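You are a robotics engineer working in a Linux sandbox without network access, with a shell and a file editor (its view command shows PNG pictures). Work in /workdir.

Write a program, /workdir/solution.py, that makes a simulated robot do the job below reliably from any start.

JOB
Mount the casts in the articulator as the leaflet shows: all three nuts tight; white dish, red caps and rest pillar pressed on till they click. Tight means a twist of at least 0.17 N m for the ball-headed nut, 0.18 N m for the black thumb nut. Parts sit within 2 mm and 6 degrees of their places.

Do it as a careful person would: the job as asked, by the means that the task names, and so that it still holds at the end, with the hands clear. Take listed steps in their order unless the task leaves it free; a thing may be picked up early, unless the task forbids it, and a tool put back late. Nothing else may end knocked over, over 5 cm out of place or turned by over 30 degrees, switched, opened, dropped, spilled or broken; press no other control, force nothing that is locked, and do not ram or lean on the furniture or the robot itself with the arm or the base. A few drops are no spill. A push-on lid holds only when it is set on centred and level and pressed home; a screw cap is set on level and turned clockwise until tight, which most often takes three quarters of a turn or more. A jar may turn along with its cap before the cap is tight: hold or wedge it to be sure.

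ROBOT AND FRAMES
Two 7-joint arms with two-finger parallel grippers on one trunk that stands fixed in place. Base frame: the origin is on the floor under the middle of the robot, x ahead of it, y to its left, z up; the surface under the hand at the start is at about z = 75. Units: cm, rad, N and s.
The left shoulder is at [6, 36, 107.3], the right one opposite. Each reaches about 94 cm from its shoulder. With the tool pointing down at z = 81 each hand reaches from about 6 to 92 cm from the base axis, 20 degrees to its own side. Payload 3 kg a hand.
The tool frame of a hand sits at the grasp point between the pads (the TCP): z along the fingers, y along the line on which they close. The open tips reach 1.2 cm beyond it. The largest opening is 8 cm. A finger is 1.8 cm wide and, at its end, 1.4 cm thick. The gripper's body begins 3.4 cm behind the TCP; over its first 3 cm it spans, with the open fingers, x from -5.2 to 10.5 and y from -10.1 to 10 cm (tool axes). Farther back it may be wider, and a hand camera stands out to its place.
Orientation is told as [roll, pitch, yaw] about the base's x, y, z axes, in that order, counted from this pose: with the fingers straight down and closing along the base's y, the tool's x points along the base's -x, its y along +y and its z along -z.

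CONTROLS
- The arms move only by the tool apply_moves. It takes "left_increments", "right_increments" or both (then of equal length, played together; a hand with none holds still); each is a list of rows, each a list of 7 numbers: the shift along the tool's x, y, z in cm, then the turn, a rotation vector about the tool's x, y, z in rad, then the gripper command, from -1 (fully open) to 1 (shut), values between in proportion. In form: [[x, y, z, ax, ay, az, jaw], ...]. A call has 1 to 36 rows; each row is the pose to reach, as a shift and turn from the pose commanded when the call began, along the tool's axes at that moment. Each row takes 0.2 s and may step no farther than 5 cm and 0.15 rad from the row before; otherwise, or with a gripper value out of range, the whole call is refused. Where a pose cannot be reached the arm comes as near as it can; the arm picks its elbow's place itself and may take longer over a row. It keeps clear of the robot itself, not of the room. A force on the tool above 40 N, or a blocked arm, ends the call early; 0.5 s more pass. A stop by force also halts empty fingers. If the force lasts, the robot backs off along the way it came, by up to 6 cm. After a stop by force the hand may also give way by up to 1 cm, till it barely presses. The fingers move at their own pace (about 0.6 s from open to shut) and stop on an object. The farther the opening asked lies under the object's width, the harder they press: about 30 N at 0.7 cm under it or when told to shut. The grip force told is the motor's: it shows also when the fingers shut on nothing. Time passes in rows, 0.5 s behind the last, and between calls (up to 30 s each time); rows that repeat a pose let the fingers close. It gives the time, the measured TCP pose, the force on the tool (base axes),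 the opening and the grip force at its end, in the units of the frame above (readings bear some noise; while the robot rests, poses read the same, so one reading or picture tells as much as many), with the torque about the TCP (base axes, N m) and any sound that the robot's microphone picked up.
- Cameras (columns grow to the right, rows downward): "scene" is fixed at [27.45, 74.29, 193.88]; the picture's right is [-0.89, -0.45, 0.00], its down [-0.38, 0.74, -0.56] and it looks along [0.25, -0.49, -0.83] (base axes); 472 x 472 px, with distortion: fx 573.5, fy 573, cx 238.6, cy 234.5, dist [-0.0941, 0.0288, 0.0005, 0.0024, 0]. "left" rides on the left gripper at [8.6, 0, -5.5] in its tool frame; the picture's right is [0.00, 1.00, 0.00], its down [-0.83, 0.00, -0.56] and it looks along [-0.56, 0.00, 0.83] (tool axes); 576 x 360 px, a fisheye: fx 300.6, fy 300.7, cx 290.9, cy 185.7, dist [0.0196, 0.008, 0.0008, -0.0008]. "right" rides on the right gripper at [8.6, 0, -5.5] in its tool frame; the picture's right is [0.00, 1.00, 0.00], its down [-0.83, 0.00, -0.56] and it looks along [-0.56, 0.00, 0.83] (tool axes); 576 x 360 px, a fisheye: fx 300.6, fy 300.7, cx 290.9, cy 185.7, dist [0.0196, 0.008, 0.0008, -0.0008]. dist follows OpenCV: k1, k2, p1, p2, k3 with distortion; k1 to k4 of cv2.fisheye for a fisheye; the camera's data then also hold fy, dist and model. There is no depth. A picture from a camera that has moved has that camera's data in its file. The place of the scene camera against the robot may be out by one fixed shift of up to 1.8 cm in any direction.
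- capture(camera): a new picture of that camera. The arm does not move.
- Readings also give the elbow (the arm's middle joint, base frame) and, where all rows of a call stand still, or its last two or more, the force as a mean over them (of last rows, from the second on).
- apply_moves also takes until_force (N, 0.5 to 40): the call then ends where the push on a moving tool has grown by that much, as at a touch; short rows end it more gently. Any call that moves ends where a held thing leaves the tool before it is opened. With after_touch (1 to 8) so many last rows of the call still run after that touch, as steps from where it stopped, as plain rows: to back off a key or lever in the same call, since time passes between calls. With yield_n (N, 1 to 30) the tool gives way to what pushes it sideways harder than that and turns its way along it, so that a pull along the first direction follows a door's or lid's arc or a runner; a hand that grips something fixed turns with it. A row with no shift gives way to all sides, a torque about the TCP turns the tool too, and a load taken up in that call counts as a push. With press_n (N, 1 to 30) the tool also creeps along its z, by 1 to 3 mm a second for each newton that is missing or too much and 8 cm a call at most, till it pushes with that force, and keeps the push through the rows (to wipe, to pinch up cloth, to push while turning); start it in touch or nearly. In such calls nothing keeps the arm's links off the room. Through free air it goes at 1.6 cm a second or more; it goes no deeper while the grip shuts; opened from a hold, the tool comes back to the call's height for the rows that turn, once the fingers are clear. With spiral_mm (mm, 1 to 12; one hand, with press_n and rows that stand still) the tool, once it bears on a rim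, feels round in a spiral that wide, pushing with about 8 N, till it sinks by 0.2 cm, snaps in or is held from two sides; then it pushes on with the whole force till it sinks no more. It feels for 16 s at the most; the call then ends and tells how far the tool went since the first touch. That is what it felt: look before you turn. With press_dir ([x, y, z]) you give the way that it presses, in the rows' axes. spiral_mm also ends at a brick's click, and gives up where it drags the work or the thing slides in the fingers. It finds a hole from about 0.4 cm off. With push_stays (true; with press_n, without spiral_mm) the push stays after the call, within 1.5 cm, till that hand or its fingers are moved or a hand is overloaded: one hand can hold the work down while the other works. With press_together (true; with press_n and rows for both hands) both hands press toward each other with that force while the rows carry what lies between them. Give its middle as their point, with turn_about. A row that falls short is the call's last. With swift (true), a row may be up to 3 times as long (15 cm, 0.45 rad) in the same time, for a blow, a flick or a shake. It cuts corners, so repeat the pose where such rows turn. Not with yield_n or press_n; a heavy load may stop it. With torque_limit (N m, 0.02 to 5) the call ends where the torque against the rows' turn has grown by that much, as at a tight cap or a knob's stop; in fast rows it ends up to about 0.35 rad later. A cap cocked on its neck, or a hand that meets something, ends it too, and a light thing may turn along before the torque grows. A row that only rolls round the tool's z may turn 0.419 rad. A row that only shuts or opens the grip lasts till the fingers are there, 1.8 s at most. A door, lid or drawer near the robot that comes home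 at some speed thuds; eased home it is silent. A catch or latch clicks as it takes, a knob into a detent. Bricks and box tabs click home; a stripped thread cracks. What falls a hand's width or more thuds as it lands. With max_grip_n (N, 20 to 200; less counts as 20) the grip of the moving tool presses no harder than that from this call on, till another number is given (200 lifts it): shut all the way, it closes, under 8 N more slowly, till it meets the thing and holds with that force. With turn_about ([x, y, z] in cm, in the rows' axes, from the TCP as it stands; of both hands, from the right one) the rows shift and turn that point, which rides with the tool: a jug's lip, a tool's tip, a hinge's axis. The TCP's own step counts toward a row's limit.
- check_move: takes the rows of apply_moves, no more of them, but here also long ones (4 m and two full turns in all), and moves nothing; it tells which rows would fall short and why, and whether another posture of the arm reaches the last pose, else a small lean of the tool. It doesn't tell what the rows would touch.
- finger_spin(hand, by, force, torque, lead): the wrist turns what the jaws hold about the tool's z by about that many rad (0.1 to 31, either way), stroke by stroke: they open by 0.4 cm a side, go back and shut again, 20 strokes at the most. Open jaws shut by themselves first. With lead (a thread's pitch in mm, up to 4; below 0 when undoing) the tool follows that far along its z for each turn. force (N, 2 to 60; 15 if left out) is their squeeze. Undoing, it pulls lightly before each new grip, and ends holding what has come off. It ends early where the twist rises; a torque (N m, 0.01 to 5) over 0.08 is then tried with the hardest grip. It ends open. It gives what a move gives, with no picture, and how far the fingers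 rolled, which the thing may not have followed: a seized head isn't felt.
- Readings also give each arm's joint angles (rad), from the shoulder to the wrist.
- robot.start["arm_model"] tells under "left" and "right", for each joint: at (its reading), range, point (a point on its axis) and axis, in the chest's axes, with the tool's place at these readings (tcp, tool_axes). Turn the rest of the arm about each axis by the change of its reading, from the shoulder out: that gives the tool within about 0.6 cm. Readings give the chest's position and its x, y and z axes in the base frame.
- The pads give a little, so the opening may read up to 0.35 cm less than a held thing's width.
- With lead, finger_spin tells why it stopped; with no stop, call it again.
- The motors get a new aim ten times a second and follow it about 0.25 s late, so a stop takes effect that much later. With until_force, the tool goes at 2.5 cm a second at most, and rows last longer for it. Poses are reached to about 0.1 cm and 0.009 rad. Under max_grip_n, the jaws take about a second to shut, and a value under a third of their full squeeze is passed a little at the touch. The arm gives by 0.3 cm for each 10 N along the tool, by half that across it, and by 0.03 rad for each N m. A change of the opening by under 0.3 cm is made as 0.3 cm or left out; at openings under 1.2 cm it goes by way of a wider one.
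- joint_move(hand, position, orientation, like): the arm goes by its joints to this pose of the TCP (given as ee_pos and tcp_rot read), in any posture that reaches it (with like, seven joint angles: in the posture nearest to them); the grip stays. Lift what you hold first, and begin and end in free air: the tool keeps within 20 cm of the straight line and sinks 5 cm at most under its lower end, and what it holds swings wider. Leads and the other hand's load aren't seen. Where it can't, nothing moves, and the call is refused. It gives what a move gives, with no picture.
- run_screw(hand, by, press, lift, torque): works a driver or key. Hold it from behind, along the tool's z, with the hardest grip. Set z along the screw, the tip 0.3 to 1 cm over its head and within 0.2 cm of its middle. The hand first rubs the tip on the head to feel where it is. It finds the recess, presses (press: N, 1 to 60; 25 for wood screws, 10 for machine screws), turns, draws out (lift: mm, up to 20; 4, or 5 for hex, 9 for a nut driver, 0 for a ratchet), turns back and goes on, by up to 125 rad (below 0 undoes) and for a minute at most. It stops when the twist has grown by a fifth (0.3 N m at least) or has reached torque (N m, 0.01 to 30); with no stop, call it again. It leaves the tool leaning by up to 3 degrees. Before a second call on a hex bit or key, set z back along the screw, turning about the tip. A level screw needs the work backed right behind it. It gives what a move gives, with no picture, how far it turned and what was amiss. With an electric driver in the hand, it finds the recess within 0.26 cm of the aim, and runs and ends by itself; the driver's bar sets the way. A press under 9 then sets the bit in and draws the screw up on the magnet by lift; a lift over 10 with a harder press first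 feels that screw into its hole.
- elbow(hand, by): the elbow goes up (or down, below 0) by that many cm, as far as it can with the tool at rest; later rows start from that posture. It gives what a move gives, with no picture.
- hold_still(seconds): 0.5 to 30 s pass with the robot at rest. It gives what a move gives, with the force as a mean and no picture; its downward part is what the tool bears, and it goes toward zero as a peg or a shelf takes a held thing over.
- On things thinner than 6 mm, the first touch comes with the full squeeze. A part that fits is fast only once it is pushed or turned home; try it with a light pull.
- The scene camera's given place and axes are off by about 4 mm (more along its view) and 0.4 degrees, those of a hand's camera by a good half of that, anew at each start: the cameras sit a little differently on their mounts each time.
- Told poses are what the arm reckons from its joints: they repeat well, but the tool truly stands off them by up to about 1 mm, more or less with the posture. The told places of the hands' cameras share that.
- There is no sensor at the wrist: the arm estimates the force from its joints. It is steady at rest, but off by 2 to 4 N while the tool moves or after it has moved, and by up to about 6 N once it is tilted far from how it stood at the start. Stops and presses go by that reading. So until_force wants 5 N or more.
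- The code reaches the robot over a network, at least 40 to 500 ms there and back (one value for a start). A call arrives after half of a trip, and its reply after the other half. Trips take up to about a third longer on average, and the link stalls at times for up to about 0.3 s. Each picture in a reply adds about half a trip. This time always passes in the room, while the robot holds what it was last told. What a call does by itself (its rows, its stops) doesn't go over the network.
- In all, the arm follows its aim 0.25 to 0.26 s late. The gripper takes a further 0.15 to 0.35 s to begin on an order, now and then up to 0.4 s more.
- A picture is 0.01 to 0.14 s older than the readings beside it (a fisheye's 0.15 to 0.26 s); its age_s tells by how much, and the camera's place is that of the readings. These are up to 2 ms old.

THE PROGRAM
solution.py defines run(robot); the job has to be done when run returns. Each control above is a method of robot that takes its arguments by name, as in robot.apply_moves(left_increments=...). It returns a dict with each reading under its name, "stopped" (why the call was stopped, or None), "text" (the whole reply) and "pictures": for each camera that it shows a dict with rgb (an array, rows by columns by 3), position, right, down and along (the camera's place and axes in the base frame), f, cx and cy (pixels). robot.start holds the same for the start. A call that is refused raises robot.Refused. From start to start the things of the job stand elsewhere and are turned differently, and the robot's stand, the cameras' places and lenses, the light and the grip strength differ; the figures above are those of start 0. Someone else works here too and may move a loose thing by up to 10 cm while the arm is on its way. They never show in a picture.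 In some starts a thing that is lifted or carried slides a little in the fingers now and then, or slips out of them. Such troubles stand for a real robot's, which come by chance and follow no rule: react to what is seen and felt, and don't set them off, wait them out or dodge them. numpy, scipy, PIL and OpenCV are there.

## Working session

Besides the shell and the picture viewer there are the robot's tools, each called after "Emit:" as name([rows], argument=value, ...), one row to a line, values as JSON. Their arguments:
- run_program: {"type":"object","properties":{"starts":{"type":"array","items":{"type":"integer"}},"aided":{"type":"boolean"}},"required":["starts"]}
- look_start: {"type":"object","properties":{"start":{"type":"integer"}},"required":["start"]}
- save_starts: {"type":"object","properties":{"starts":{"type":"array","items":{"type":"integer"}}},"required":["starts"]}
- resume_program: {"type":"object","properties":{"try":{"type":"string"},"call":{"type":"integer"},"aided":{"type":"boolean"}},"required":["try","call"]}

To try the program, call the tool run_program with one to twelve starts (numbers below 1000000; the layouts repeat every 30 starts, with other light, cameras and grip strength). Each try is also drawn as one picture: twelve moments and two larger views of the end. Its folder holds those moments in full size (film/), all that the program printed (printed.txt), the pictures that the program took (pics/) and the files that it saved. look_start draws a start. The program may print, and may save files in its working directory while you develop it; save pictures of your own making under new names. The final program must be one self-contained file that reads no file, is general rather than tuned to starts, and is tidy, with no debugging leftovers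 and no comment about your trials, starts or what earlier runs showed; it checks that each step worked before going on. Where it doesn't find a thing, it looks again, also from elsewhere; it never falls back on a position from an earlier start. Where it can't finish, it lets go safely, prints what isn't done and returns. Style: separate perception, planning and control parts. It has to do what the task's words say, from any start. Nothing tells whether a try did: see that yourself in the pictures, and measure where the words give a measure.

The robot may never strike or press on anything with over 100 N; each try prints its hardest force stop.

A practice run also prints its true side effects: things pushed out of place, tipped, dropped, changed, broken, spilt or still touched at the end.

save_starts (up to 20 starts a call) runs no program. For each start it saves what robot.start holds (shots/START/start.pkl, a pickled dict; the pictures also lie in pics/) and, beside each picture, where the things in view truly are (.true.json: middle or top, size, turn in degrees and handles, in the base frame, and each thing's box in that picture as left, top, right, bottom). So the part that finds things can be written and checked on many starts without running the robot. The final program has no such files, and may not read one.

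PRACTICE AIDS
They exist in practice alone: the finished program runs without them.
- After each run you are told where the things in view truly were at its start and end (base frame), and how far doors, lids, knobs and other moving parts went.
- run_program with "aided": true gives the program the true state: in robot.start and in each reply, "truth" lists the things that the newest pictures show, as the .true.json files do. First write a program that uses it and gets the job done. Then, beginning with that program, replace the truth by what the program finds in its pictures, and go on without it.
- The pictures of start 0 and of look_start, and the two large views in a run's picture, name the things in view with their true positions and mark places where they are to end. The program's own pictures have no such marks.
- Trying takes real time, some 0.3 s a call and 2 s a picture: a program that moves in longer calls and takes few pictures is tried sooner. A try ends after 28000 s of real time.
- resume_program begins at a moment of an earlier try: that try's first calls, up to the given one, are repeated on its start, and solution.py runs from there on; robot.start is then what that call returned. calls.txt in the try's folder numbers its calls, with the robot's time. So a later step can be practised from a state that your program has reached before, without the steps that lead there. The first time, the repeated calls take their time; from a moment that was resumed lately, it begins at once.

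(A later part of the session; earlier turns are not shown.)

View /workdir/view/a.png

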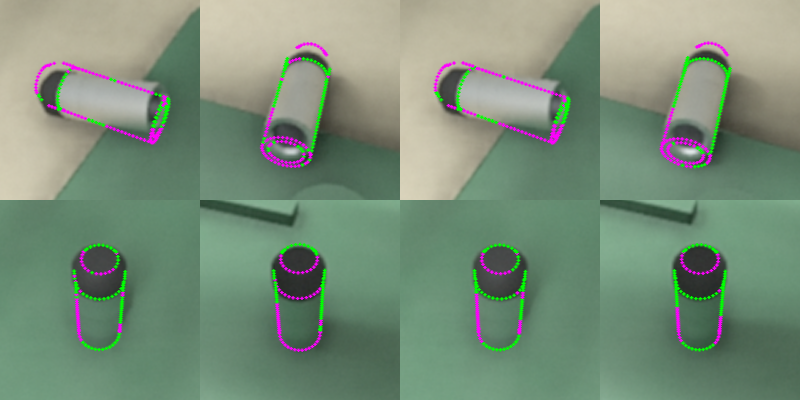

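```bash
cd /workdir; ls; ls src dev; wc -l src/*; cat dev/build.sh; cat dev/options.txt
```

```text
__pycache__
dev
pics
runs
shots
solution.py
src
start0
view
dev:
base.py
build.sh
cam.py
ed.py
err_left.pkl
errs.pkl
hooks.py
ikfit.py
leaf.py
lg.sh
lib.py
meas1.py
meas2.py
meas3.py
meas4.py
meas5.py
mont.py
options.txt
recorder.py
sm.py
t1.py
t2.py
t3.py
t4.py
t5.py
t6.py
t7.py
t8.py
t9.py
truth.py
x_back.py
x_phys.py
x_survey.py

src:
00_head.py
10_geometry.py
20_parts.py
30_camera.py
35_desk.py
40_finder.py
50_kinematics.py
55_plan.py
60_arm.py
70_lookout.py
80_handler.py
90_job.py
    15 src/00_head.py
   280 src/10_geometry.py
   243 src/20_parts.py
   269 src/30_camera.py
   155 src/35_desk.py
   313 src/40_finder.py
   220 src/50_kinematics.py
   305 src/55_plan.py
   162 src/60_arm.py
   145 src/70_lookout.py
   267 src/80_handler.py
   183 src/90_job.py
  2557 total
#!/bin/bash
# build.sh [dev files...]: concatenates src/*.py and the given dev files into solution.py
cd /workdir; cat src/*.py "$@" > solution.py; python3 -m py_compile solution.py && wc -l solution.py
```

```bash
cd /workdir; cat src/00_head* src/10_geometry* src/20_parts*
```

```text
"""Mounts two dental casts in an articulator, in the twelve steps of its leaflet."""

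import copy
import itertools
from contextlib import suppress
from dataclasses import dataclass, field, replace
from functools import cached_property, lru_cache

import cv2
import numpy as np
from scipy import ndimage
from scipy.interpolate import CubicSpline
from scipy.linalg import block_diag
from scipy.spatial import ConvexHull, KDTree
from scipy.spatial.transform import Rotation


# =============================================================================
# Geometry. Lengths are in cm; a pose is a 4 x 4 matrix.
# =============================================================================

UP = np.array([0.0, 0.0, 1.0])
DOWN = np.diag([-1.0, 1.0, -1.0])       # tool axes with the fingers straight down
DEG = np.pi / 180


def unit(v):
    v = np.asarray(v, float)
    return v / (np.linalg.norm(v, axis=-1, keepdims=True) + 1e-12)


def turn(vector):
    return Rotation.from_rotvec(np.asarray(vector, float)).as_matrix()


def turn_of(matrix):
    return Rotation.from_matrix(matrix[:3, :3]).as_rotvec()


def about_z(angle):
    c, s = np.cos(angle), np.sin(angle)
    return np.array([[c, -s, 0], [s, c, 0], [0, 0, 1.0]])


def about_y(angle):
    c, s = np.cos(angle), np.sin(angle)
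    return np.array([[c, 0, s], [0, 1.0, 0], [-s, 0, c]])


def pose_at(position, axes=None):
    pose = np.eye(4)
    pose[:3, 3] = position
    if axes is not None:
        pose[:3, :3] = axes
    return pose


def inverse(pose):
    return pose_at(-pose[:3, :3].T @ pose[:3, 3], pose[:3, :3].T)


def apply(pose, points):
    return np.asarray(points, float) @ pose[:3, :3].T + pose[:3, 3]


def shifted(pose, shift):
    return pose_at(pose[:3, 3] + shift, pose[:3, :3])


def turned_about(pose, axes, point):
    """The pose after the rotation `axes` about a point of the room."""
    return pose_at(point + axes @ (pose[:3, 3] - point), axes @ pose[:3, :3])


def turn_between(a, b):
    """The shortest rotation that takes direction a to direction b."""
    axis = np.cross(a, b)
    sine = np.linalg.norm(axis)
    if sine < 1e-9:
        return np.eye(3) if np.dot(a, b) > 0 else turn(np.pi * unit(np.cross(a, [0.6, 0.7, 0.1])))
    return turn(axis / sine * np.arctan2(sine, np.dot(a, b)))


def wrap(angle, period=2 * np.pi):
    return (angle + period / 2) % period - period / 2


def yaw_of(pose):
    return np.arctan2(pose[1, 0] - pose[0, 1], pose[0, 0] + pose[1, 1])


def tilt_of(pose):
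    return np.arccos(np.clip(pose[2, 2], -1, 1))


def gap_between(a, b):
    """Distance and angle between two poses."""
    return np.linalg.norm(a[:3, 3] - b[:3, 3]), np.linalg.norm(turn_of(a[:3, :3].T @ b[:3, :3]))


def blend(a, b, share):
    spin = turn_of(a[:3, :3].T @ b[:3, :3])
    return pose_at(a[:3, 3] + share * (b[:3, 3] - a[:3, 3]), a[:3, :3] @ turn(share * spin))


def tool_pose(position, yaw=0.0, pitch=0.0):
    """A tool that points down; with a pitch above 0 its camera side is raised."""
    return pose_at(position, about_z(yaw) @ about_y(pitch) @ DOWN)


def rectangle(half_x, half_y, x=0.0, y=0.0):
    return np.array([[-1, -1], [1, -1], [1, 1], [-1, 1]]) * [half_x, half_y] + [x, y]


def circle(radius, x=0.0, y=0.0, sides=24):
    angle = np.arange(sides) * 2 * np.pi / sides
    return radius * np.stack([np.cos(angle), np.sin(angle)], 1) + [x, y]


def mirrored(half):
    """A whole outline from its half at x > 0."""
    half = np.asarray(half, float)
    return np.vstack([half, half[::-1] * [-1, 1]])


def at_height(outline, z):
    return np.column_stack([outline, np.full(len(outline), z)])


class Solids:
    """A union of convex bodies, each given by its corner points."""

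    def __init__(self, bodies):
        planes = [np.unique(ConvexHull(b).equations.round(5), axis=0) for b in bodies]
        self.planes = np.vstack(planes).astype(np.float32)
        self.first = np.cumsum([0] + [len(p) for p in planes[:-1]])

    def _heights(self, points):
        return np.asarray(points, np.float32) @ self.planes[:, :3].T + self.planes[:, 3]

    def distance(self, points):
        """Never more than the true distance of each point; below 0 inside."""
        return np.maximum.reduceat(self._heights(points), self.first, axis=1).min(1)

    def hide(self, points, eye, shrink=0.02):
        """Which of the points a body hides from the eye."""
        near, far = self._heights(points) + shrink, self._heights(eye) + shrink
        with np.errstate(divide='ignore', invalid='ignore'):
            cut = near / (near - far)
        enter = np.maximum.reduceat(np.where(near > 0, np.where(far > 0, 2, cut), 0), self.first, axis=1)
        leave = np.minimum.reduceat(np.where((near <= 0) & (far > 0), cut, 1), self.first, axis=1)
        return (enter < leave).any(1)


class Shape:
    """A part's form: convex bodies, their colours, and sample points on the edges that a picture shows of it."""

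    def __init__(self, spacing=0.2):
        self.spacing, self.paint = spacing, ()
        self.bodies, self.paints, self.flanks, self.balls = [], [], [], []
        self.points, self.tangents = np.zeros((0, 3)), np.zeros((0, 3))

    def painted(self, *colours):
        """Sets the colours of the bodies that follow; none for a surface that mirrors the room."""
        self.paint = colours
        return self

    def _sample(self, points, tangents):
        self.points = np.vstack([self.points, points])
        self.tangents = np.vstack([self.tangents, unit(np.broadcast_to(tangents, np.shape(points)))])

    def _steps(self, length, margin=0.0):
        count = max(1, int((length - 2 * margin) / self.spacing + 0.377))
        return (margin + (np.arange(count) + 0.5) / count * (length - 2 * margin)) / length

    def line(self, a, b):
        a, b = np.asarray(a, float), np.asarray(b, float)
        length = np.linalg.norm(b - a)
        self._sample(a + self._steps(length, min(0.06, length / 4))[:, None] * (b - a), b - a)
        return self

    def loop(self, outline, z):
        corners = at_height(outline, z)
        for a, b in zip(corners, np.roll(corners, -1, 0)):
            self.line(a, b)
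        return self

    def curve(self, outline, z):
        corners = at_height(outline, z)
        self._sample(corners[1:-1], corners[2:] - corners[:-2])
        return self

    def ring(self, radius, z, x=0.0, y=0.0):
        angle = 2 * np.pi * self._steps(2 * np.pi * radius)
        out = np.stack([np.cos(angle), np.sin(angle), 0 * angle], 1)
        self._sample(radius * out + [x, y, z], np.cross(UP, out))
        return self

    def body(self, outline, low, high, top=None):
        self.bodies.append(np.vstack([at_height(outline, low), at_height(outline if top is None else top, high)]))
        self.paints.append(self.paint)
        return self

    def prism(self, outline, low, high, top=None):
        """A convex body with all its edges; `top` is the upper outline where it tapers."""
        top = outline if top is None else top
        for a, b in zip(at_height(outline, low), at_height(top, high)):
            self.line(a, b)
        return self.body(outline, low, high, top).loop(outline, low).loop(top, high)

    def round(self, radius, low, high, x=0.0, y=0.0, top=None, rims=(True, True)):
        """A cylinder or, with the upper radius `top`, a cone."""
        top = radius if top is None else top
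        for drawn, r, z in zip(rims, (radius, top), (low, high)):
            if drawn:
                self.ring(r, z, x, y)
        for share in self._steps(high - low, min(0.05, (high - low) / 4)):
            self.flanks.append([x, y, low + share * (high - low), radius + share * (top - radius),
                                (top - radius) / (high - low)])
        return self.body(circle(radius, x, y), low, high, circle(top, x, y))

    def ball(self, radius, z):
        self.balls.append((np.array([0, 0, z]), radius))
        rings = [at_height(circle(radius * np.cos(a), sides=10), z + radius * np.sin(a))
                 for a in np.radians([-75, -45, -15, 15, 45, 75])]
        self.bodies.append(np.vstack(rings))
        self.paints.append(self.paint)
        return self

    def add(self, other, pose):
        """Takes in another shape that stands upright at this pose."""
        self._sample(apply(pose, other.points), other.tangents @ pose[:3, :3].T)
        self.bodies += [apply(pose, body) for body in other.bodies]
        self.paints += other.paints
        self.flanks += [[*apply(pose, flank[:3]), *flank[3:]] for flank in other.flanks]
        self.balls += [(apply(pose, centre), radius) for centre, radius in other.balls]
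        return self

    @cached_property
    def solids(self):
        return Solids(self.bodies)

    @cached_property
    def corners(self):
        return np.vstack(self.bodies)

    @cached_property
    def middle(self):
        return (self.corners.min(0) + self.corners.max(0)) / 2

    @cached_property
    def radius(self):
        return np.linalg.norm(self.corners - self.middle, axis=1).max()

    @cached_property
    def filling(self):
        """Points spread evenly through the bodies."""
        low, high = self.corners.min(0), self.corners.max(0)
        points = np.random.default_rng(0).uniform(low, high, (6000, 3))
        return points[self.solids.distance(points) < 0]

    @cached_property
    def skin(self):
        """Points on the surface, about 0.4 cm apart."""
        low, high = self.corners.min(0) + 0.01, self.corners.max(0) - 0.01
        grid = np.stack(np.meshgrid(*(np.linspace(a, b, int((b - a) / 0.1) + 2) for a, b in zip(low, high))), -1).reshape(-1, 3)
        depth = np.concatenate([self.solids.distance(chunk) for chunk in np.array_split(grid, len(grid) // 20000 + 1)])
        shallow = (depth < 0) & (depth > -0.11)
        points = np.vstack([self.corners, grid[shallow][np.argsort(-depth[shallow])]])
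        return points[np.unique(np.floor(points / 0.45), axis=0, return_index=True)[1]]

    @cached_property
    def centroid(self):
        hulls = [ConvexHull(body) for body in self.bodies]
        return np.average([hull.points[hull.vertices].mean(0) for hull in hulls], 0, [hull.volume for hull in hulls])

    def edges_from(self, eye):
        """Points and tangents of all sharp edges and of the round bodies' outlines as seen from the eye."""
        points, tangents = [self.points], [self.tangents]
        if self.flanks:
            x, y, z, radius, slope = np.array(self.flanks).T
            bearing = np.arctan2(eye[1] - y, eye[0] - x)
            cosine = (radius + slope * (eye[2] - z)) / (np.hypot(eye[0] - x, eye[1] - y) + 1e-9)
            real = np.abs(cosine) < 0.98
            for side in (-1, 1):
                angle = bearing + side * np.arccos(np.clip(cosine, -1, 1))
                c, s = np.cos(angle), np.sin(angle)
                points.append(np.stack([x + radius * c, y + radius * s, z], 1)[real])
                tangents.append(unit(np.stack([slope * c, slope * s, 1 + 0 * c], 1))[real])
        for centre, radius in self.balls:
            view, share = unit(eye - centre), radius / np.linalg.norm(eye - centre)
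            out = at_height(circle(1.0, sides=20), 0) @ turn_between(UP, view).T
            points.append(centre + radius * (share * view + np.sqrt(1 - share ** 2) * out))
            tangents.append(np.cross(view, out))
        return np.vstack(points), np.vstack(tangents)


# =============================================================================
# The parts. Each has its origin in the middle of its underside, as mounted:
# z up, y toward the articulator's hinge.
# =============================================================================

HINGE_X, HINGE_Y, NOSE_Y = 4.6, 5.6, -6.2
PALE = ('white', 'metal')
CAST_BASE = mirrored([(0.6, -3.15), (1.6, -2.75), (2.52, -1.72), (2.9, -0.15), (2.9, 2.2), (2.5, 2.55)])
ARCH = [(0.0, -1.82), (0.85, -1.56), (1.48, -0.93), (1.89, -0.12), (2.12, 0.75), (2.23, 1.64), (2.26, 2.54)]


def arch(offset, count):
    """Points of the dental arch's middle line, moved outward by the offset."""
    knots = np.vstack([np.array(ARCH[:0:-1]) * [-1, 1], ARCH])
    line = CubicSpline(np.linspace(0, 1, len(knots)), knots)
    share = np.linspace(0, 1, count)
    return line(share) + offset * unit(line(share, 1))[:, ::-1] * [1, -1]


def with_arch(shape, inner, outer, low, high):
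    inside, outside = arch(inner, 9), arch(outer, 9)
    for k in range(8):
        shape.body(np.vstack([inside[k:k + 2], outside[k:k + 2]]), low, high)
    return shape


def with_key(shape, low, half=0.7):
    return shape.prism(rectangle(half, half), low, low + 0.62, rectangle(0.54, 0.54))


def lower_frame():
    half = [(1.8, -7.78), (3.3, -1.0), (3.3, 3.92), (5.8, 3.92), (6.22, 4.1), (6.4, 4.52), (6.4, 6.71),
            (6.22, 7.13), (5.8, 7.31)]
    shape = Shape().painted('dark').loop(mirrored(half), 0.3).loop(mirrored(half), 1.55)
    shape.body(mirrored(half[:3]), 0.0, 1.55).body(mirrored(half[3:]), 0.0, 1.55)
    for x in (-HINGE_X, HINGE_X):
        shape.prism(rectangle(1.2, 1.2, x, HINGE_Y), 1.55, 3.1).loop(rectangle(0.62, 0.62, x, HINGE_Y), 3.1)
    shape.painted().prism(rectangle(0.65, 0.65), 1.55, 2.22, rectangle(0.545, 0.545))
    return shape.round(0.42, 1.55, 2.22, 0, NOSE_Y)


def dish():
    return Shape(0.12).painted(*PALE).round(1.4, 0, 1.4).ring(1.24, 1.4).ring(0.45, 0)


def post():
    shape = Shape().prism(rectangle(0.57, 0.57), 0, 1.4).prism(rectangle(0.8, 0.8), 1.4, 6.9)
    return shape.painted(*PALE).body(rectangle(0.8, 0.8), 6.85, 6.9).round(0.39, 6.9, 8.6)


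def brace():
    shape = Shape().painted('dark').prism(rectangle(5.83, 1.0), 0, 0.78)
    return shape.ring(0.545, 0.78, HINGE_X).ring(0.545, 0.78, -HINGE_X)


def ball_nut():
    shape = Shape(0.12).painted('brass').round(1.23, 0, 1.02).ring(0.42, 0)
    return shape.painted().round(0.29, 1.02, 2.0, rims=(True, False)).ball(0.526, 2.357)


def plate(colour):
    return with_key(Shape().painted(colour).round(2.6, 0, 1.0), 1.0)


def yellow_cast():
    shape = Shape().painted('yellow').round(2.5, 0.0, 1.27, rims=(True, False)).prism(CAST_BASE, 1.27, 2.11)
    return with_arch(shape, -0.5, 0.5, 2.11, 3.7)


def wax_bite():
    shape = with_arch(Shape().painted('red'), -0.683, 0.683, 0.0, 1.1)
    for side in (-1, 1):
        wall = arch(side * 0.683, 49)
        shape.curve(wall, 0.0).curve(wall, 1.1).curve(arch(side * 0.477, 49), 1.1)
        for end in wall[[0, -1]]:
            shape.line([*end, 0.0], [*end, 1.1])
    return shape


def blue_cast():
    shape = with_arch(Shape().painted('teal'), -0.5, 0.5, 0.0, 1.58).prism(CAST_BASE, 1.58, 2.43)
    return with_key(shape.painted(*PALE).round(2.5, 2.43, 3.75), 3.75, 0.72)


def upper_frame():
    half = [(1.51, -7.4), (1.51, 4.27), (5.9, 4.27), (5.9, 6.9)]
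    shape = Shape().painted(*PALE).loop(mirrored(half), 0.0).loop(mirrored(half), 1.0).loop(rectangle(0.75, 0.75), 1.0)
    shape.body(mirrored(half[:2]), 0.0, 1.0).body(mirrored(half[2:]), 0.0, 1.0).painted()
    for x in (-HINGE_X, HINGE_X):
        shape.round(0.845, 1.0, 1.45, x, HINGE_Y).ring(0.6, 1.45, x, HINGE_Y)
    return shape.round(0.8, 1.0, 2.0, 0, NOSE_Y).ring(0.37, 2.0, 0, NOSE_Y).round(0.4, 1.0, 1.66, 0, HINGE_Y)


def pin():
    return Shape(0.15).round(0.33, 0, 11.1, rims=(False, False)).painted('dark').round(0.68, 11.1, 12.5)


def thumb_nut():
    return Shape(0.12).painted('dark').round(1.475, 0, 1.28).ring(0.31, 1.28)


def cap():
    shape = Shape(0.12).painted('red').round(1.12, 0, 1.09, rims=(True, False)).ring(0.88, 0)
    return shape.round(1.12, 1.09, 1.4, top=0.91, rims=(False, True))


def pillar():
    shape = Shape(0.12).painted(*PALE, 'mirror').round(0.68, 0, 3.0).ring(0.5, 0)
    shape.painted('dark').round(0.7, 3.0, 3.55, rims=(False, False))
    return shape.round(0.7, 3.55, 3.9, top=0.49, rims=(False, True))


@dataclass(frozen=True)
class Grip:
    """Where the pads may hold a part: the point between them, and the ways they close (none: all round)."""
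    point: tuple
    width: float
    bearings: tuple = ()


TILT_STEP = 2.5 * DEG
TILTS = np.arange(144) * TILT_STEP


@dataclass(frozen=True, eq=False)
class Kind:
    name: str
    shape: Shape
    colours: tuple              # by which it is looked for
    grips: tuple
    symmetry: int = 1           # equal positions in a turn about z; 0 for a round part
    reversible: bool = False    # fits either way up
    slender: bool = False       # stands only in a holder
    squeeze: float = 200.0      # the hardest grip that it is given

    def laid(self, tilt, bearing):
        """The part's pose on the level z = 0, tilted about the line on which pads of this bearing close."""
        axes = about_y(tilt) @ about_z(-np.pi / 2 - bearing)
        points = self.shape.corners @ axes.T
        return pose_at(-np.append((axes @ self.shape.middle)[:2], points[:, 2].min()), axes)

    @lru_cache(None)
    def settling(self, bearing):
        """For each of the TILTS, the number of the tilt at which the part comes to rest when let go; -1 if in doubt."""
        heights = [apply(self.laid(tilt, bearing), self.shape.centroid)[2] for tilt in TILTS]
        numbers = np.arange(len(TILTS))
        ends = (numbers + np.argmin([np.roll(heights, 1), heights, np.roll(heights, -1)], 0) - 1) % len(TILTS)
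        for _ in range(7):
            ends = ends[ends]
        firm = (np.roll(ends, 4) == numbers) & (np.roll(ends, -4) == numbers)
        return np.where(firm[ends] | (ends == 0), ends, -1)

    @cached_property
    def rests(self):
        """The poses in which the part lies stable, the upright one first."""
        bearing = (self.grips[0].bearings or (0.0,))[0]
        limit = 91 if self.reversible else 360 if self.symmetry == 1 else 181
        return [self.laid(TILTS[k], bearing) for k in np.unique(self.settling(bearing)) if k >= 0 and TILTS[k] < limit * DEG]


ACROSS, LENGTHWISE = (0.0, np.pi), (np.pi / 2, -np.pi / 2)

LOWER = Kind('lower frame', lower_frame(), ('dark',), (Grip((0, 1.6, 1.0), 6.6, ACROSS),))
DISH = Kind('white dish', dish(), PALE, tuple(Grip((0, 0, z), 2.8) for z in (0.8, 1.05, 0.4)), 0)
POST = Kind('post', post(), PALE, (Grip((0, 0, 6.0), 1.6, ACROSS + LENGTHWISE),), 4, slender=True)
BRACE = Kind('brace', brace(), ('dark',), (Grip((0, 0, 0.4), 2.0, LENGTHWISE),), 2, reversible=True)
NUT = Kind('ball-headed nut', ball_nut(), ('brass',), (Grip((0, 0, 0.55), 2.46), Grip((0, 0, 0.8), 2.46)), 0)
BLUE_PLATE = Kind('blue plate', plate('blue'), ('blue',), (Grip((0, 0, 0.55), 5.2),), 4)
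YELLOW_CAST = Kind('yellow cast', yellow_cast(), ('yellow',), (Grip((0, 0.7, 1.7), 5.8, ACROSS),))
WAX = Kind('wax bite', wax_bite(), ('red',), (Grip((0, 1.4, 0.6), 5.8, ACROSS),), squeeze=20.0)
BLUE_CAST = Kind('blue cast', blue_cast(), PALE, (Grip((0, 0.7, 2.1), 5.8, ACROSS), Grip((0, 0, 3.2), 5.0)))
ORANGE_PLATE = Kind('orange plate', plate('orange').painted().round(0.29, 1.62, 2.85), ('orange',),
                    (Grip((0, 0, 0.55), 5.2),), 4)
UPPER = Kind('upper frame', upper_frame(), PALE, (Grip((0, 1.9, 0.55), 3.0, ACROSS),))
PIN = Kind('pin', pin(), ('dark',), (Grip((0, 0, 11.8), 1.36),), 0, slender=True)
THUMB_NUT = Kind('thumb nut', thumb_nut(), ('dark',), (Grip((0, 0, 0.7), 2.95), Grip((0, 0, 0.95), 2.95)), 0, reversible=True)
CAP = Kind('red cap', cap(), ('red',), tuple(Grip((0, 0, z), 2.25) for z in (0.65, 0.9, 0.35)), 0)
PILLAR = Kind('rest pillar', pillar(), PALE + ('dark',), (Grip((0, 0, 2.9), 1.38), Grip((0, 0, 2.2), 1.38)), 0)


@dataclass(frozen=True)
class Step:
    """The mounting of one part."""
    kind: Kind
    place: tuple            # of its origin, in the lower frame's axes
    entry: float            # how far over that place it meets its seat
    seat: Kind = LOWER      # the part that guides it
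    clicks: bool = False
    twist: float = 0.0      # N m from which it is tight, if it is screwed down


SIDES = (-HINGE_X, HINGE_X)
LEAFLET = (
    Step(DISH, (0, NOSE_Y, 1.6), 0.7, clicks=True),
    *(Step(POST, (x, HINGE_Y, 1.7), 1.5) for x in SIDES),
    Step(BRACE, (0, HINGE_Y, 8.58), 1.75),
    *(Step(NUT, (x, HINGE_Y, 9.38), 0.87, POST, twist=0.17) for x in SIDES),
    Step(BLUE_PLATE, (0, 0, 1.6), 0.7),
    Step(YELLOW_CAST, (0, 0, 2.6), 0.62, BLUE_PLATE),
    Step(WAX, (0, -0.5, 5.87), 0.55, YELLOW_CAST),
    Step(BLUE_CAST, (0, 0, 6.53), 0.6, WAX),
    Step(ORANGE_PLATE, (0, 0, 10.25), 0.7, BLUE_CAST),
    Step(UPPER, (0, 0, 11.3), 2.0),
    Step(PIN, (0, NOSE_Y, 2.82), 10.6, UPPER),
    Step(THUMB_NUT, (0, 0, 12.32), 0.63, UPPER, twist=0.18),
    *(Step(CAP, (x, HINGE_Y, 12.33), 0.55, UPPER, clicks=True) for x in SIDES),
    Step(PILLAR, (0, HINGE_Y, 12.32), 0.75, UPPER, clicks=True),
)


# The robot's hand, in the tool's axes.

FINGERTIP = 1.2         # how far the fingers reach beyond the TCP
PALM_ROWS = 12          # rows of a hand camera's picture that its own palm fills


def finger_bodies(opening):
    """The fingers as convex bodies."""
    bodies = []
    for side in (-1, 1):
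        def band(inner, outer, half_x):
            return rectangle(half_x, (outer - inner) / 2, 0, side * (opening + inner + outer) / 2)
        pad, wrist = band(0, 1.5, 0.9), band(1.2, 3.2, 1.1)
        for (lower, low), (upper, high) in (((pad, 1.22), (pad, -0.55)), ((band(0.8, 1.6, 0.92), -0.3), (wrist, -2.3)),
                                            ((wrist, -2.3), (wrist, -3.6))):
            bodies.append(np.vstack([at_height(lower, low), at_height(upper, high)]))
    return bodies


@lru_cache(16)
def finger_marks(opening):
    """Those edges of the pads that the hand's own camera sees well."""
    shape = Shape(0.1).body(rectangle(0.1, 0.1), -9.0, -8.9)
    x, near, far = 0.735, -0.566, 1.14
    for a, b in (((x, 0.1, near), (x, 1.076, near)), ((x, 0.1, far), (x, 1.566, far)), ((x, 1.076, near), (x, 1.076, far)),
                 ((-x, 0.1, near), (-x, 0.876, near)), ((x, 1.566, far), (x, 1.566, 0)),
                 ((-x, -0.02, near), (-x, -0.02, 0.034)), ((-x, -0.02, far), (-x, -0.02, 0.64)),
                 ((-x, -0.02, far), (-0.25, -0.02, far)), ((0.25, -0.02, far), (x, -0.02, far))):
        for side in (-1, 1):
            shape.line(*((np.array(p) + [0, opening / 2, 0]) * [1, side, 1] for p in (a, b)))
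    return shape
```

```bash
cd /workdir; cat src/30_camera* src/35_desk*
```

```text
# =============================================================================
# Perception: pictures, and the fit of a shape's edges to them
# =============================================================================

# Mean and spread of each material's tone (log red/green, log blue/green, log brightness), counted from the table's.
TONES = {
    'table': ((0.0, 0.0, -0.05), (0.03, 0.04, 0.3)),
    'mat': ((-0.41, -0.09, -0.5), (0.06, 0.05, 0.3)),
    'dark': ((-0.065, 0.17, -0.9), (0.04, 0.045, 0.4)),
    'metal': ((-0.075, 0.16, -0.15), (0.04, 0.04, 0.35)),
    'white': ((-0.06, 0.135, 0.27), (0.03, 0.04, 0.17)),
    'teal': ((-0.28, 0.16, -0.25), (0.07, 0.05, 0.3)),
    'blue': ((-0.47, 0.63, -0.25), (0.13, 0.13, 0.35)),
    'yellow': ((0.015, -0.17, 0.05), (0.035, 0.05, 0.25)),
    'brass': ((0.12, -0.55, -0.45), (0.07, 0.17, 0.45)),
    'orange': ((0.43, -0.35, -0.12), (0.1, 0.19, 0.3)),
    'red': ((0.85, 0.11, -0.45), (0.25, 0.08, 0.35)),
}


def tone_of(rgb):
    red, green, blue = np.moveaxis(np.log(rgb + 4), -1, 0)
    return np.stack([red - green, blue - green, np.log(rgb.mean(-1) + 4)], -1)


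@dataclass
class Camera:
    """What has been learnt about a hand's camera."""
    mount_error: np.ndarray = field(default_factory=lambda: np.eye(4))
    table_tone: np.ndarray = field(default_factory=lambda: np.array([0.08, -0.19, 5.1]))


class Picture:
    """A picture of a hand's fisheye camera, with the tool's pose and opening at that moment."""

    def __init__(self, data, tool, opening, camera):
        self.rgb = np.asarray(data['rgb'], np.float32)
        self.focal, self.centre = np.array([data['f'], data['fy']]), np.array([data['cx'], data['cy']])
        self.distortion = np.asarray(data['dist'], float)
        axes = Rotation.from_matrix(np.stack([data['right'], data['down'], data['along']], 1)).as_matrix()
        self.told, self.tool, self.opening, self.camera = pose_at(data['position'], axes), tool, opening, camera

    @property
    def pose(self):
        return self.told @ self.camera.mount_error

    @property
    def eye(self):
        return self.pose[:3, 3]

    def _stretch(self, angle):
        k, a = self.distortion, angle * angle
        return 1 + a * (k[0] + a * (k[1] + a * (k[2] + a * k[3])))

    def project(self, points):
        local = apply(inverse(self.pose), points)
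        radius = np.hypot(local[..., 0], local[..., 1]) + 1e-12
        angle = np.arctan2(radius, local[..., 2])
        return local[..., :2] * (angle * self._stretch(angle) / radius)[..., None] * self.focal + self.centre

    def outline(self, body):
        """The polygon, in pixels, that a convex body fills; None where it reaches behind the camera."""
        if apply(inverse(self.pose), body)[:, 2].min() <= 0:
            return None
        if len(body) <= 8:
            body = np.vstack([body + share * (np.roll(body, k, 0) - body) for share in (0, 0.25, 0.5) for k in (1, 4)])
        return cv2.convexHull(np.round(self.project(body)).astype(np.int32))

    def without(self, mask, bodies, pose):
        """The mask with the bodies, at this pose, taken out."""
        mask = mask.copy()
        for polygon in (self.outline(apply(pose, body)) for body in bodies):
            if polygon is not None:
                cv2.polylines(cv2.fillConvexPoly(mask, polygon, 0), [polygon], True, 0, 2)
        return mask

    def masked(self, shape, pose):
        """The same picture with a shape taken out of what it shows."""
        picture = copy.copy(self)
        picture.clear = self.without(self.clear, shape.bodies, pose)
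        return picture

    @cached_property
    def clear(self):
        """1 where the picture shows the room, 0 on the hand itself and on the border."""
        mask = np.zeros(self.rgb.shape[:2], np.float32)
        mask[3:-PALM_ROWS, 3:-3] = 1
        return self.without(mask, finger_bodies(self.opening), self.tool)

    @cached_property
    def materials(self):
        """For each material, how likely each pixel shows it; and where the brightness has an edge."""
        tone = tone_of(self.smooth) - self.camera.table_tone.astype(np.float32)
        odds = {name: (1 + (((tone - np.float32(mean)) / np.float32(spread)) ** 2).sum(2) / 8) ** -5.5 / float(np.prod(spread))
                for name, (mean, spread) in TONES.items()}
        total = sum(odds.values()) + 4
        slope = np.hypot(*np.gradient(cv2.GaussianBlur(tone[..., 2], (0, 0), 1.0)))
        odds['mirror'] = 0.65 * (odds['table'] + odds['mat'])
        return {'edge': slope > 0.02, **{name: (value / total).astype(np.float16) for name, value in odds.items()}}

    def share(self, colours, window=np.s_[:]):
        return sum(self.materials[name][window].astype(np.float32) for name in colours)

    @cached_property
    def smooth(self):
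        return cv2.GaussianBlur(self.rgb, (0, 0), 0.6)

    @staticmethod
    def sample(image, pixels):
        pixels = np.asarray(pixels, np.float32)
        grid = pixels.reshape(len(pixels), -1, 2)
        values = cv2.remap(image, grid[..., 0], grid[..., 1], cv2.INTER_LINEAR, borderMode=cv2.BORDER_REPLICATE)
        return values.reshape(pixels.shape[:-1] + image.shape[2:])


class EdgeSearch:
    """The visible edge points of a shape in a picture, and the contrast along the normal of each."""

    STEP = 0.5

    def __init__(self, shape, pose, picture, reach, blockers=(), limit=400, everywhere=False):
        self.picture = picture
        self.clear = np.ones_like(picture.clear) if everywhere else picture.clear
        eye = apply(inverse(pose), picture.eye)
        points, tangents = shape.edges_from(eye)
        index = np.arange(len(points))[::len(points) // (2 * limit) + 1]
        index = index[~shape.solids.hide(points[index], eye)]
        self.possible = len(index)
        if len(index):
            index = index[picture.sample(self.clear, picture.project(apply(pose, points[index]))) > 0.99]
        for other, other_pose in blockers:
            back = inverse(other_pose)
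            if len(index):
                index = index[~other.solids.hide(apply(back @ pose, points[index]), apply(back, picture.eye))]
        self.index, self.local = index, points[index]
        self.count = len(index)
        if self.count:
            self._measure(apply(pose, self.local), tangents[index] @ pose[:3, :3].T, reach)

    def _measure(self, points, tangents, reach):
        picture = self.picture
        self.pixels = picture.project(points)
        slopes = (picture.project(points[:, None] + 0.01 * np.eye(3)) - self.pixels[:, None]) / 0.01
        along = unit(np.einsum('nk,nkj->nj', tangents, slopes))
        self.normals = along[:, ::-1] * [1, -1]
        self.gradient = np.einsum('nkj,nj->nk', slopes, self.normals)
        offsets = np.arange(-reach - 1, reach + 1.01, self.STEP)
        line = self.pixels[:, None] + offsets[:, None] * self.normals[:, None]
        colour = sum(picture.sample(picture.smooth, line + s * along[:, None]) for s in (-1.3, 0, 1.3)) / 3
        change, mean = colour[:, 2:] - colour[:, :-2], colour[:, 1:-1]
        size = np.linalg.norm(mean, axis=2) + 1e-6
        shade = (change * mean).sum(2) / size
        tint = np.maximum((change * change).sum(2) - shade ** 2, 0)
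        contrast = np.sqrt(shade ** 2 + 4 * tint) * (picture.sample(self.clear, line[:, 1:-1]) > 0.5)
        before, here, after = contrast[:, :-2], contrast[:, 1:-1], contrast[:, 2:]
        peak = (here > before) & (here >= after) & (before > 0) & (after > 0)
        bend = np.minimum(before - 2 * here + after, -1e-6)
        self.offsets = offsets[2:-2] + self.STEP * np.clip(0.5 * (before - after) / bend, -0.5, 0.5)
        relative = (here / (size[:, 1:-1] + 60)) ** 2
        self.strength = np.where(peak, relative / (relative + 0.045 ** 2), 0)

    def match(self, pose, spread):
        """For the shape at this pose: each point's place, its miss in pixels, and the quality of its match."""
        points = apply(pose, self.local)
        moved = ((self.picture.project(points) - self.pixels) * self.normals).sum(1)
        miss = self.offsets - moved[:, None]
        quality = self.strength / (1 + (miss / spread) ** 2) ** 2
        rows, best = np.arange(self.count), (quality * self.strength).argmax(1)
        return points, miss[rows, best], quality[rows, best]


@dataclass
class Fit:
    pose: np.ndarray
    score: float            # share of the visible edge points that lie on an edge of the picture
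    seen: float             # share of the shape's front edges that the pictures can show
    count: int              # how many edge points they show
    growth: float


def belief(position, rotation, axes=None):
    """The information matrix of a pose known to these standard deviations (cm, rad) along the axes."""
    frame = np.kron(np.eye(2), np.eye(3) if axes is None else axes)
    sigma = np.concatenate([np.broadcast_to(position, 3), np.broadcast_to(rotation, 3)])
    return frame @ np.diag(1.0 / sigma ** 2) @ frame.T


PIXEL_NOISE, SIZE_NOISE = 0.6, 0.025
COARSE = ((12, (8, 8, 6, 5)), (8, (5, 4, 3)), (5, (3, 2, 1.5)))
SURVEY = ((6, (5, 4, 3)), (4, (2.5, 2, 1.5)), (3, (1.2, 1.0)))
FINE = ((6, (3, 2.5, 2)), (4, (1.5, 1.2, 1.0)), (3, (1.0, 1.0)))


def fit_shape(shape, guess, pictures, prior, blockers=(), schedule=FINE, anchor=None, limit=400):
    """Moves the shape from the guess till its edges lie on those of the pictures.

    The prior holds it to the anchor. Its size is left a little free, so that blur doesn't pass for nearness.
    """
    pose, anchor, growth = guess, guess if anchor is None else anchor, 0.0
    prior = block_diag(prior, (shape.radius / SIZE_NOISE) ** 2)

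    def grown():
        return pose @ pose_at(-growth * shape.middle, (1 + growth) * np.eye(3))

    searches = []
    for reach, spreads in schedule:
        searches = [EdgeSearch(shape, pose, p, reach, blockers, limit) for p in pictures]
        for spread in spreads:
            pivot = apply(pose, shape.middle)
            drift = np.r_[pivot - apply(anchor, shape.middle), turn_of(pose[:3, :3] @ anchor[:3, :3].T), growth]
            normal, pull = prior.copy(), -prior @ drift
            for search in searches:
                if search.count:
                    points, miss, quality = search.match(grown(), spread)
                    slope, arm = search.gradient, points - pivot
                    rows = np.column_stack([slope, np.cross(arm, slope), (arm * slope).sum(1)])
                    weighted = rows * (quality / (PIXEL_NOISE * spread) ** 2 / (1 + search.count / 60))[:, None]
                    normal += weighted.T @ rows
                    pull += weighted.T @ miss
            step = np.linalg.solve(normal, pull)
            pose, growth = shifted(turned_about(pose, turn(step[3:6]), pivot), step[:3]), growth + step[6]
    support = sum(s.match(grown(), 1.8)[2].sum() for s in searches if s.count)
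    count = sum(s.count for s in searches)
    return Fit(pose, support / (count + 5), count / (1 + sum(s.possible for s in searches)), count, growth)


def calibrate(camera, sights, schedule, part_pose=None):
    """Finds how a camera truly sits on its hand.

    Each sight is a picture and a shape in it: the hand's own fingers or, with `part_pose`, a thing that stands still.
    Returns the share of the edges that fit.
    """
    for reach, spreads in schedule:
        searches = [EdgeSearch(shape, picture.tool if in_hand else part_pose, picture, reach, everywhere=in_hand)
                    for picture, shape, in_hand in sights]
        for spread in spreads:
            normal, support = np.zeros((12, 12)), []
            normal[:6, :6], normal[6:, 6:] = belief(0.3, 0.01), belief([0.2, 0.2, 0.35], 0.003)
            pull = -normal @ np.concatenate([np.zeros(6), camera.mount_error[:3, 3], turn_of(camera.mount_error)])
            for search, (picture, _, in_hand) in zip(searches, sights):
                if search.count:
                    pose = picture.tool if in_hand else part_pose
                    points, miss, quality = search.match(pose, spread)
                    slope, axes = search.gradient, picture.pose[:3, :3]
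                    rows = np.hstack([slope, np.cross(points - pose[:3, 3], slope),
                                      -slope @ axes, -np.cross(points - picture.eye, slope) @ axes])
                    rows[:, :6] *= not in_hand
                    weighted = rows * (quality / (5 * PIXEL_NOISE * spread) ** 2)[:, None]
                    normal += weighted.T @ rows
                    pull += weighted.T @ miss
                    support.append(quality.mean())
            step = np.linalg.solve(normal, pull)
            camera.mount_error = camera.mount_error @ pose_at(step[6:9], turn(step[9:]))
            if part_pose is not None:
                part_pose = pose_at(part_pose[:3, 3] + step[:3], turn(step[3:6]) @ part_pose[:3, :3])
    return np.mean(support)


def calibrate_on_fingers(picture):
    """A first calibration from the open fingers alone, tried from several guesses."""
    camera, results = picture.camera, []
    across = np.linspace(-0.6, 0.6, 5)
    for shift in itertools.product(across, across, (-0.6, 0.0, 0.6)):
        camera.mount_error = pose_at(shift)
        score = calibrate(camera, [(picture, finger_marks(picture.opening), True)], COARSE[1:] + FINE[1:])
        results.append((score, camera.mount_error))
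    camera.mount_error = max(results, key=lambda result: result[0])[1]


# =============================================================================
# Perception: the desk
# =============================================================================

TABLE_Z, MAT_Z = 75.0, 75.8
LEAFLET_WIDTH = 42.4


class PlanView:
    """Pictures laid onto one level and averaged. Rows run along x, columns along y."""

    CELL = 0.3

    def __init__(self, pictures, z, low=(15.0, -82.0), high=(106.0, 76.0)):
        self.x, self.y = np.arange(low[0], high[0], self.CELL), np.arange(low[1], high[1], self.CELL)
        grid = np.stack(np.meshgrid(self.x, self.y, [z], indexing='ij'), -1)[:, :, 0]
        self.pictures = pictures
        self.pixels = [picture.project(grid).astype(np.float32) for picture in pictures]
        self.weights = [(30 / np.linalg.norm(grid - picture.eye, axis=-1)).astype(np.float32) ** 4 for picture in pictures]

    def share(self, colours, masks=None):
        """How much of each cell has one of the colours, and whether it is seen at all."""
        total = weight = 0
        for k, picture in enumerate(self.pictures):
            counts = self.weights[k] * picture.sample(picture.clear if masks is None else masks[k], self.pixels[k])
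            total, weight = total + counts * picture.sample(picture.share(colours), self.pixels[k]), weight + counts
        return total / (weight + 1e-6), weight > 1e-3

    def place(self, row, column):
        return np.stack([self.x[0] + self.CELL * np.asarray(row), self.y[0] + self.CELL * np.asarray(column)], -1)

    def stencil(self, outlines, margin=0.0):
        """The union of convex outlines, widened by the margin, as a kernel whose middle is the origin."""
        fine = self.CELL / 3
        half = 3 * int(np.abs(np.vstack(outlines)).max() / self.CELL + 6) + 1
        mask = np.zeros((2 * half + 1,) * 2, np.uint8)
        for outline in outlines:
            cv2.fillConvexPoly(mask, cv2.convexHull(np.round(outline[:, ::-1] / fine + half).astype(np.int32)), 1)
        mask = cv2.distanceTransform(1 - mask, cv2.DIST_L2, 3) * fine <= margin
        return cv2.resize(mask.astype(np.float32), (len(mask) // 3,) * 2, interpolation=cv2.INTER_AREA)

    @staticmethod
    def mean_under(image, seen, kernel, least=0.6):
        """The mean of the seen cells under the kernel, for each place of its middle."""
        total, count = (cv2.filter2D(np.float32(layer), -1, kernel, borderType=cv2.BORDER_CONSTANT)
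                        for layer in (image * seen, seen))
        return total / np.maximum(count, least * kernel.sum())


def learn_table_tone(pictures):
    """Sets one camera's white balance by the bare table that surrounds the green mats."""
    tones = []
    for picture in pictures:
        tone = tone_of(picture.smooth)
        green = (tone[..., 0] < -0.2) & (tone[..., 1] < -0.12) & (picture.clear > 0)
        away = ndimage.distance_transform_edt(~ndimage.binary_opening(green, iterations=6))
        if green.sum() > 3000:
            tones.append(tone[(away > 6) & (away < 20) & (picture.clear > 0) & ~green])
    if tones:
        pictures[0].camera.table_tone = np.median(np.vstack(tones), 0)


def last_step_down(profile, span=6):
    """The index at which a profile that begins high falls for good."""
    padded = np.concatenate([profile, np.zeros(4 * span)])
    ahead = np.convolve(padded, np.ones(4 * span) / (4 * span), 'valid')
    falls = np.flatnonzero((profile < 0.5) & (ahead[:len(profile)] < 0.3))
    return falls[0] if len(falls) else len(profile) - 1


@dataclass
class Desk:
    """The table's edges, its mats and the leaflet."""
    front: float
    right: float
    left: float
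    mats: list              # the corners of each
    leaflet: np.ndarray     # pose of the middle of its lower edge; x points behind it
    rough: np.ndarray       # places where the top is not plain

    @cached_property
    def leaflet_body(self):
        half = LEAFLET_WIDTH / 2 + 1.5
        return apply(self.leaflet, [[x, y, z] for x, z in ((-0.7, 0), (14.5, 27), (21, 27), (21, 0)) for y in (-half, half)])

    @cached_property
    def furniture(self):
        def slab(low, high):
            return np.array(list(itertools.product(*zip(low, high))))
        mats = [np.vstack([at_height(corners + 0.3 * unit(corners - corners.mean(0)), z) for z in (TABLE_Z - 1, MAT_Z)])
                for corners in self.mats]
        return Solids(mats + [self.leaflet_body, slab((self.front, self.right, 0), (200, self.left + 60, TABLE_Z)),
                              slab((-100, self.right - 50, 0), (200, self.right + 0.5, 250))])

    def inside_mats(self, places):
        """How far each place lies inside a mat; below 0 on the bare table."""
        depth = np.full(np.shape(places)[:-1], -np.inf)
        for corners in self.mats:
            planes = ConvexHull(corners).equations
            depth = np.maximum(depth, -(np.asarray(places)[..., :2] @ planes[:, :2].T + planes[:, 2]).max(-1))
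        return depth

    def level(self, places):
        return np.where(self.inside_mats(places) > 0, MAT_Z, TABLE_Z)

    def room(self, places):
        """How far each place lies from the table's edges and from the leaflet."""
        x, y = np.moveaxis(np.asarray(places)[..., :2], -1, 0)
        back, across, _ = np.moveaxis(apply(inverse(self.leaflet), np.stack([x, y, 0 * x], -1)), -1, 0)
        leaflet = np.maximum(-back, np.abs(across) - LEAFLET_WIDTH / 2 - 0.5 * np.maximum(back, 0))
        return np.minimum.reduce([x - self.front, y - self.right, self.left - y, leaflet])


def find_mats(view):
    green = view.share(('mat',))[0] > 0.5
    green = ndimage.binary_opening(ndimage.binary_fill_holes(ndimage.binary_closing(green, iterations=2)), np.ones((9, 9)))
    labels, count = ndimage.label(green)
    cells = [np.argwhere(labels == k + 1) for k in range(count)]
    boxes = [cv2.boxPoints(cv2.minAreaRect(np.float32(c))) for c in cells if len(c) * view.CELL ** 2 > 80]
    return [view.place(*box.T) + 0.2 * unit(box - box.mean(0)) for box in boxes]


def find_front_edge(view, mats):
    top = view.share(('table', 'mat', 'yellow'))[0]
    corners = np.vstack(mats)
    first = np.searchsorted(view.x, corners[:, 0].min() + 4)
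    profile = top[first::-1, (view.y > corners[:, 1].min()) & (view.y < corners[:, 1].max())].mean(1)
    return view.x[first - last_step_down(profile)] + view.CELL / 2


def find_desk(pictures):
    """The desk as the pictures show it, or None."""
    view, mats = PlanView(pictures, TABLE_Z), find_mats(PlanView(pictures, MAT_Z))
    if not mats:
        return None
    front = find_front_edge(view, mats)
    top, seen = view.share(('table', 'mat', 'yellow'))
    rows = (view.x > front + 2) & (view.x < front + 30)
    profile = top[rows].sum(0) / np.maximum(seen[rows].sum(0), 10)
    middle = np.searchsorted(view.y, np.vstack(mats)[:, 1].mean())
    right, left = view.y[middle - last_step_down(profile[middle::-1])], view.y[middle + last_step_down(profile[middle:])]

    best, half = (-np.inf,), LEAFLET_WIDTH / 2
    for yaw in np.arange(-16, 17, 1.0) * DEG:
        def stencil(*boxes):
            return view.stencil([box @ about_z(yaw)[:2, :2].T for box in boxes])
        border = stencil(rectangle(0.6, half, -0.8), rectangle(1, 1, 0.5, half + 2), rectangle(1, 1, 0.5, -half - 2))
        score = view.mean_under(1 - top, seen, stencil(rectangle(0.8, half, 0.8))) + view.mean_under(top, seen, border)
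        score[(view.x < front + 20) | (view.x > front + 65)] = 0
        row, column = np.unravel_index(score.argmax(), score.shape)
        best = max(best, (score.max(), yaw, row, column))
    rough = view.place(*np.nonzero(PlanView(pictures, MAT_Z + 0.4).share(('edge',))[0] > 0.3))
    return Desk(front, right, left, mats, pose_at([*view.place(*best[2:]), TABLE_Z], about_z(best[1])), rough)
```

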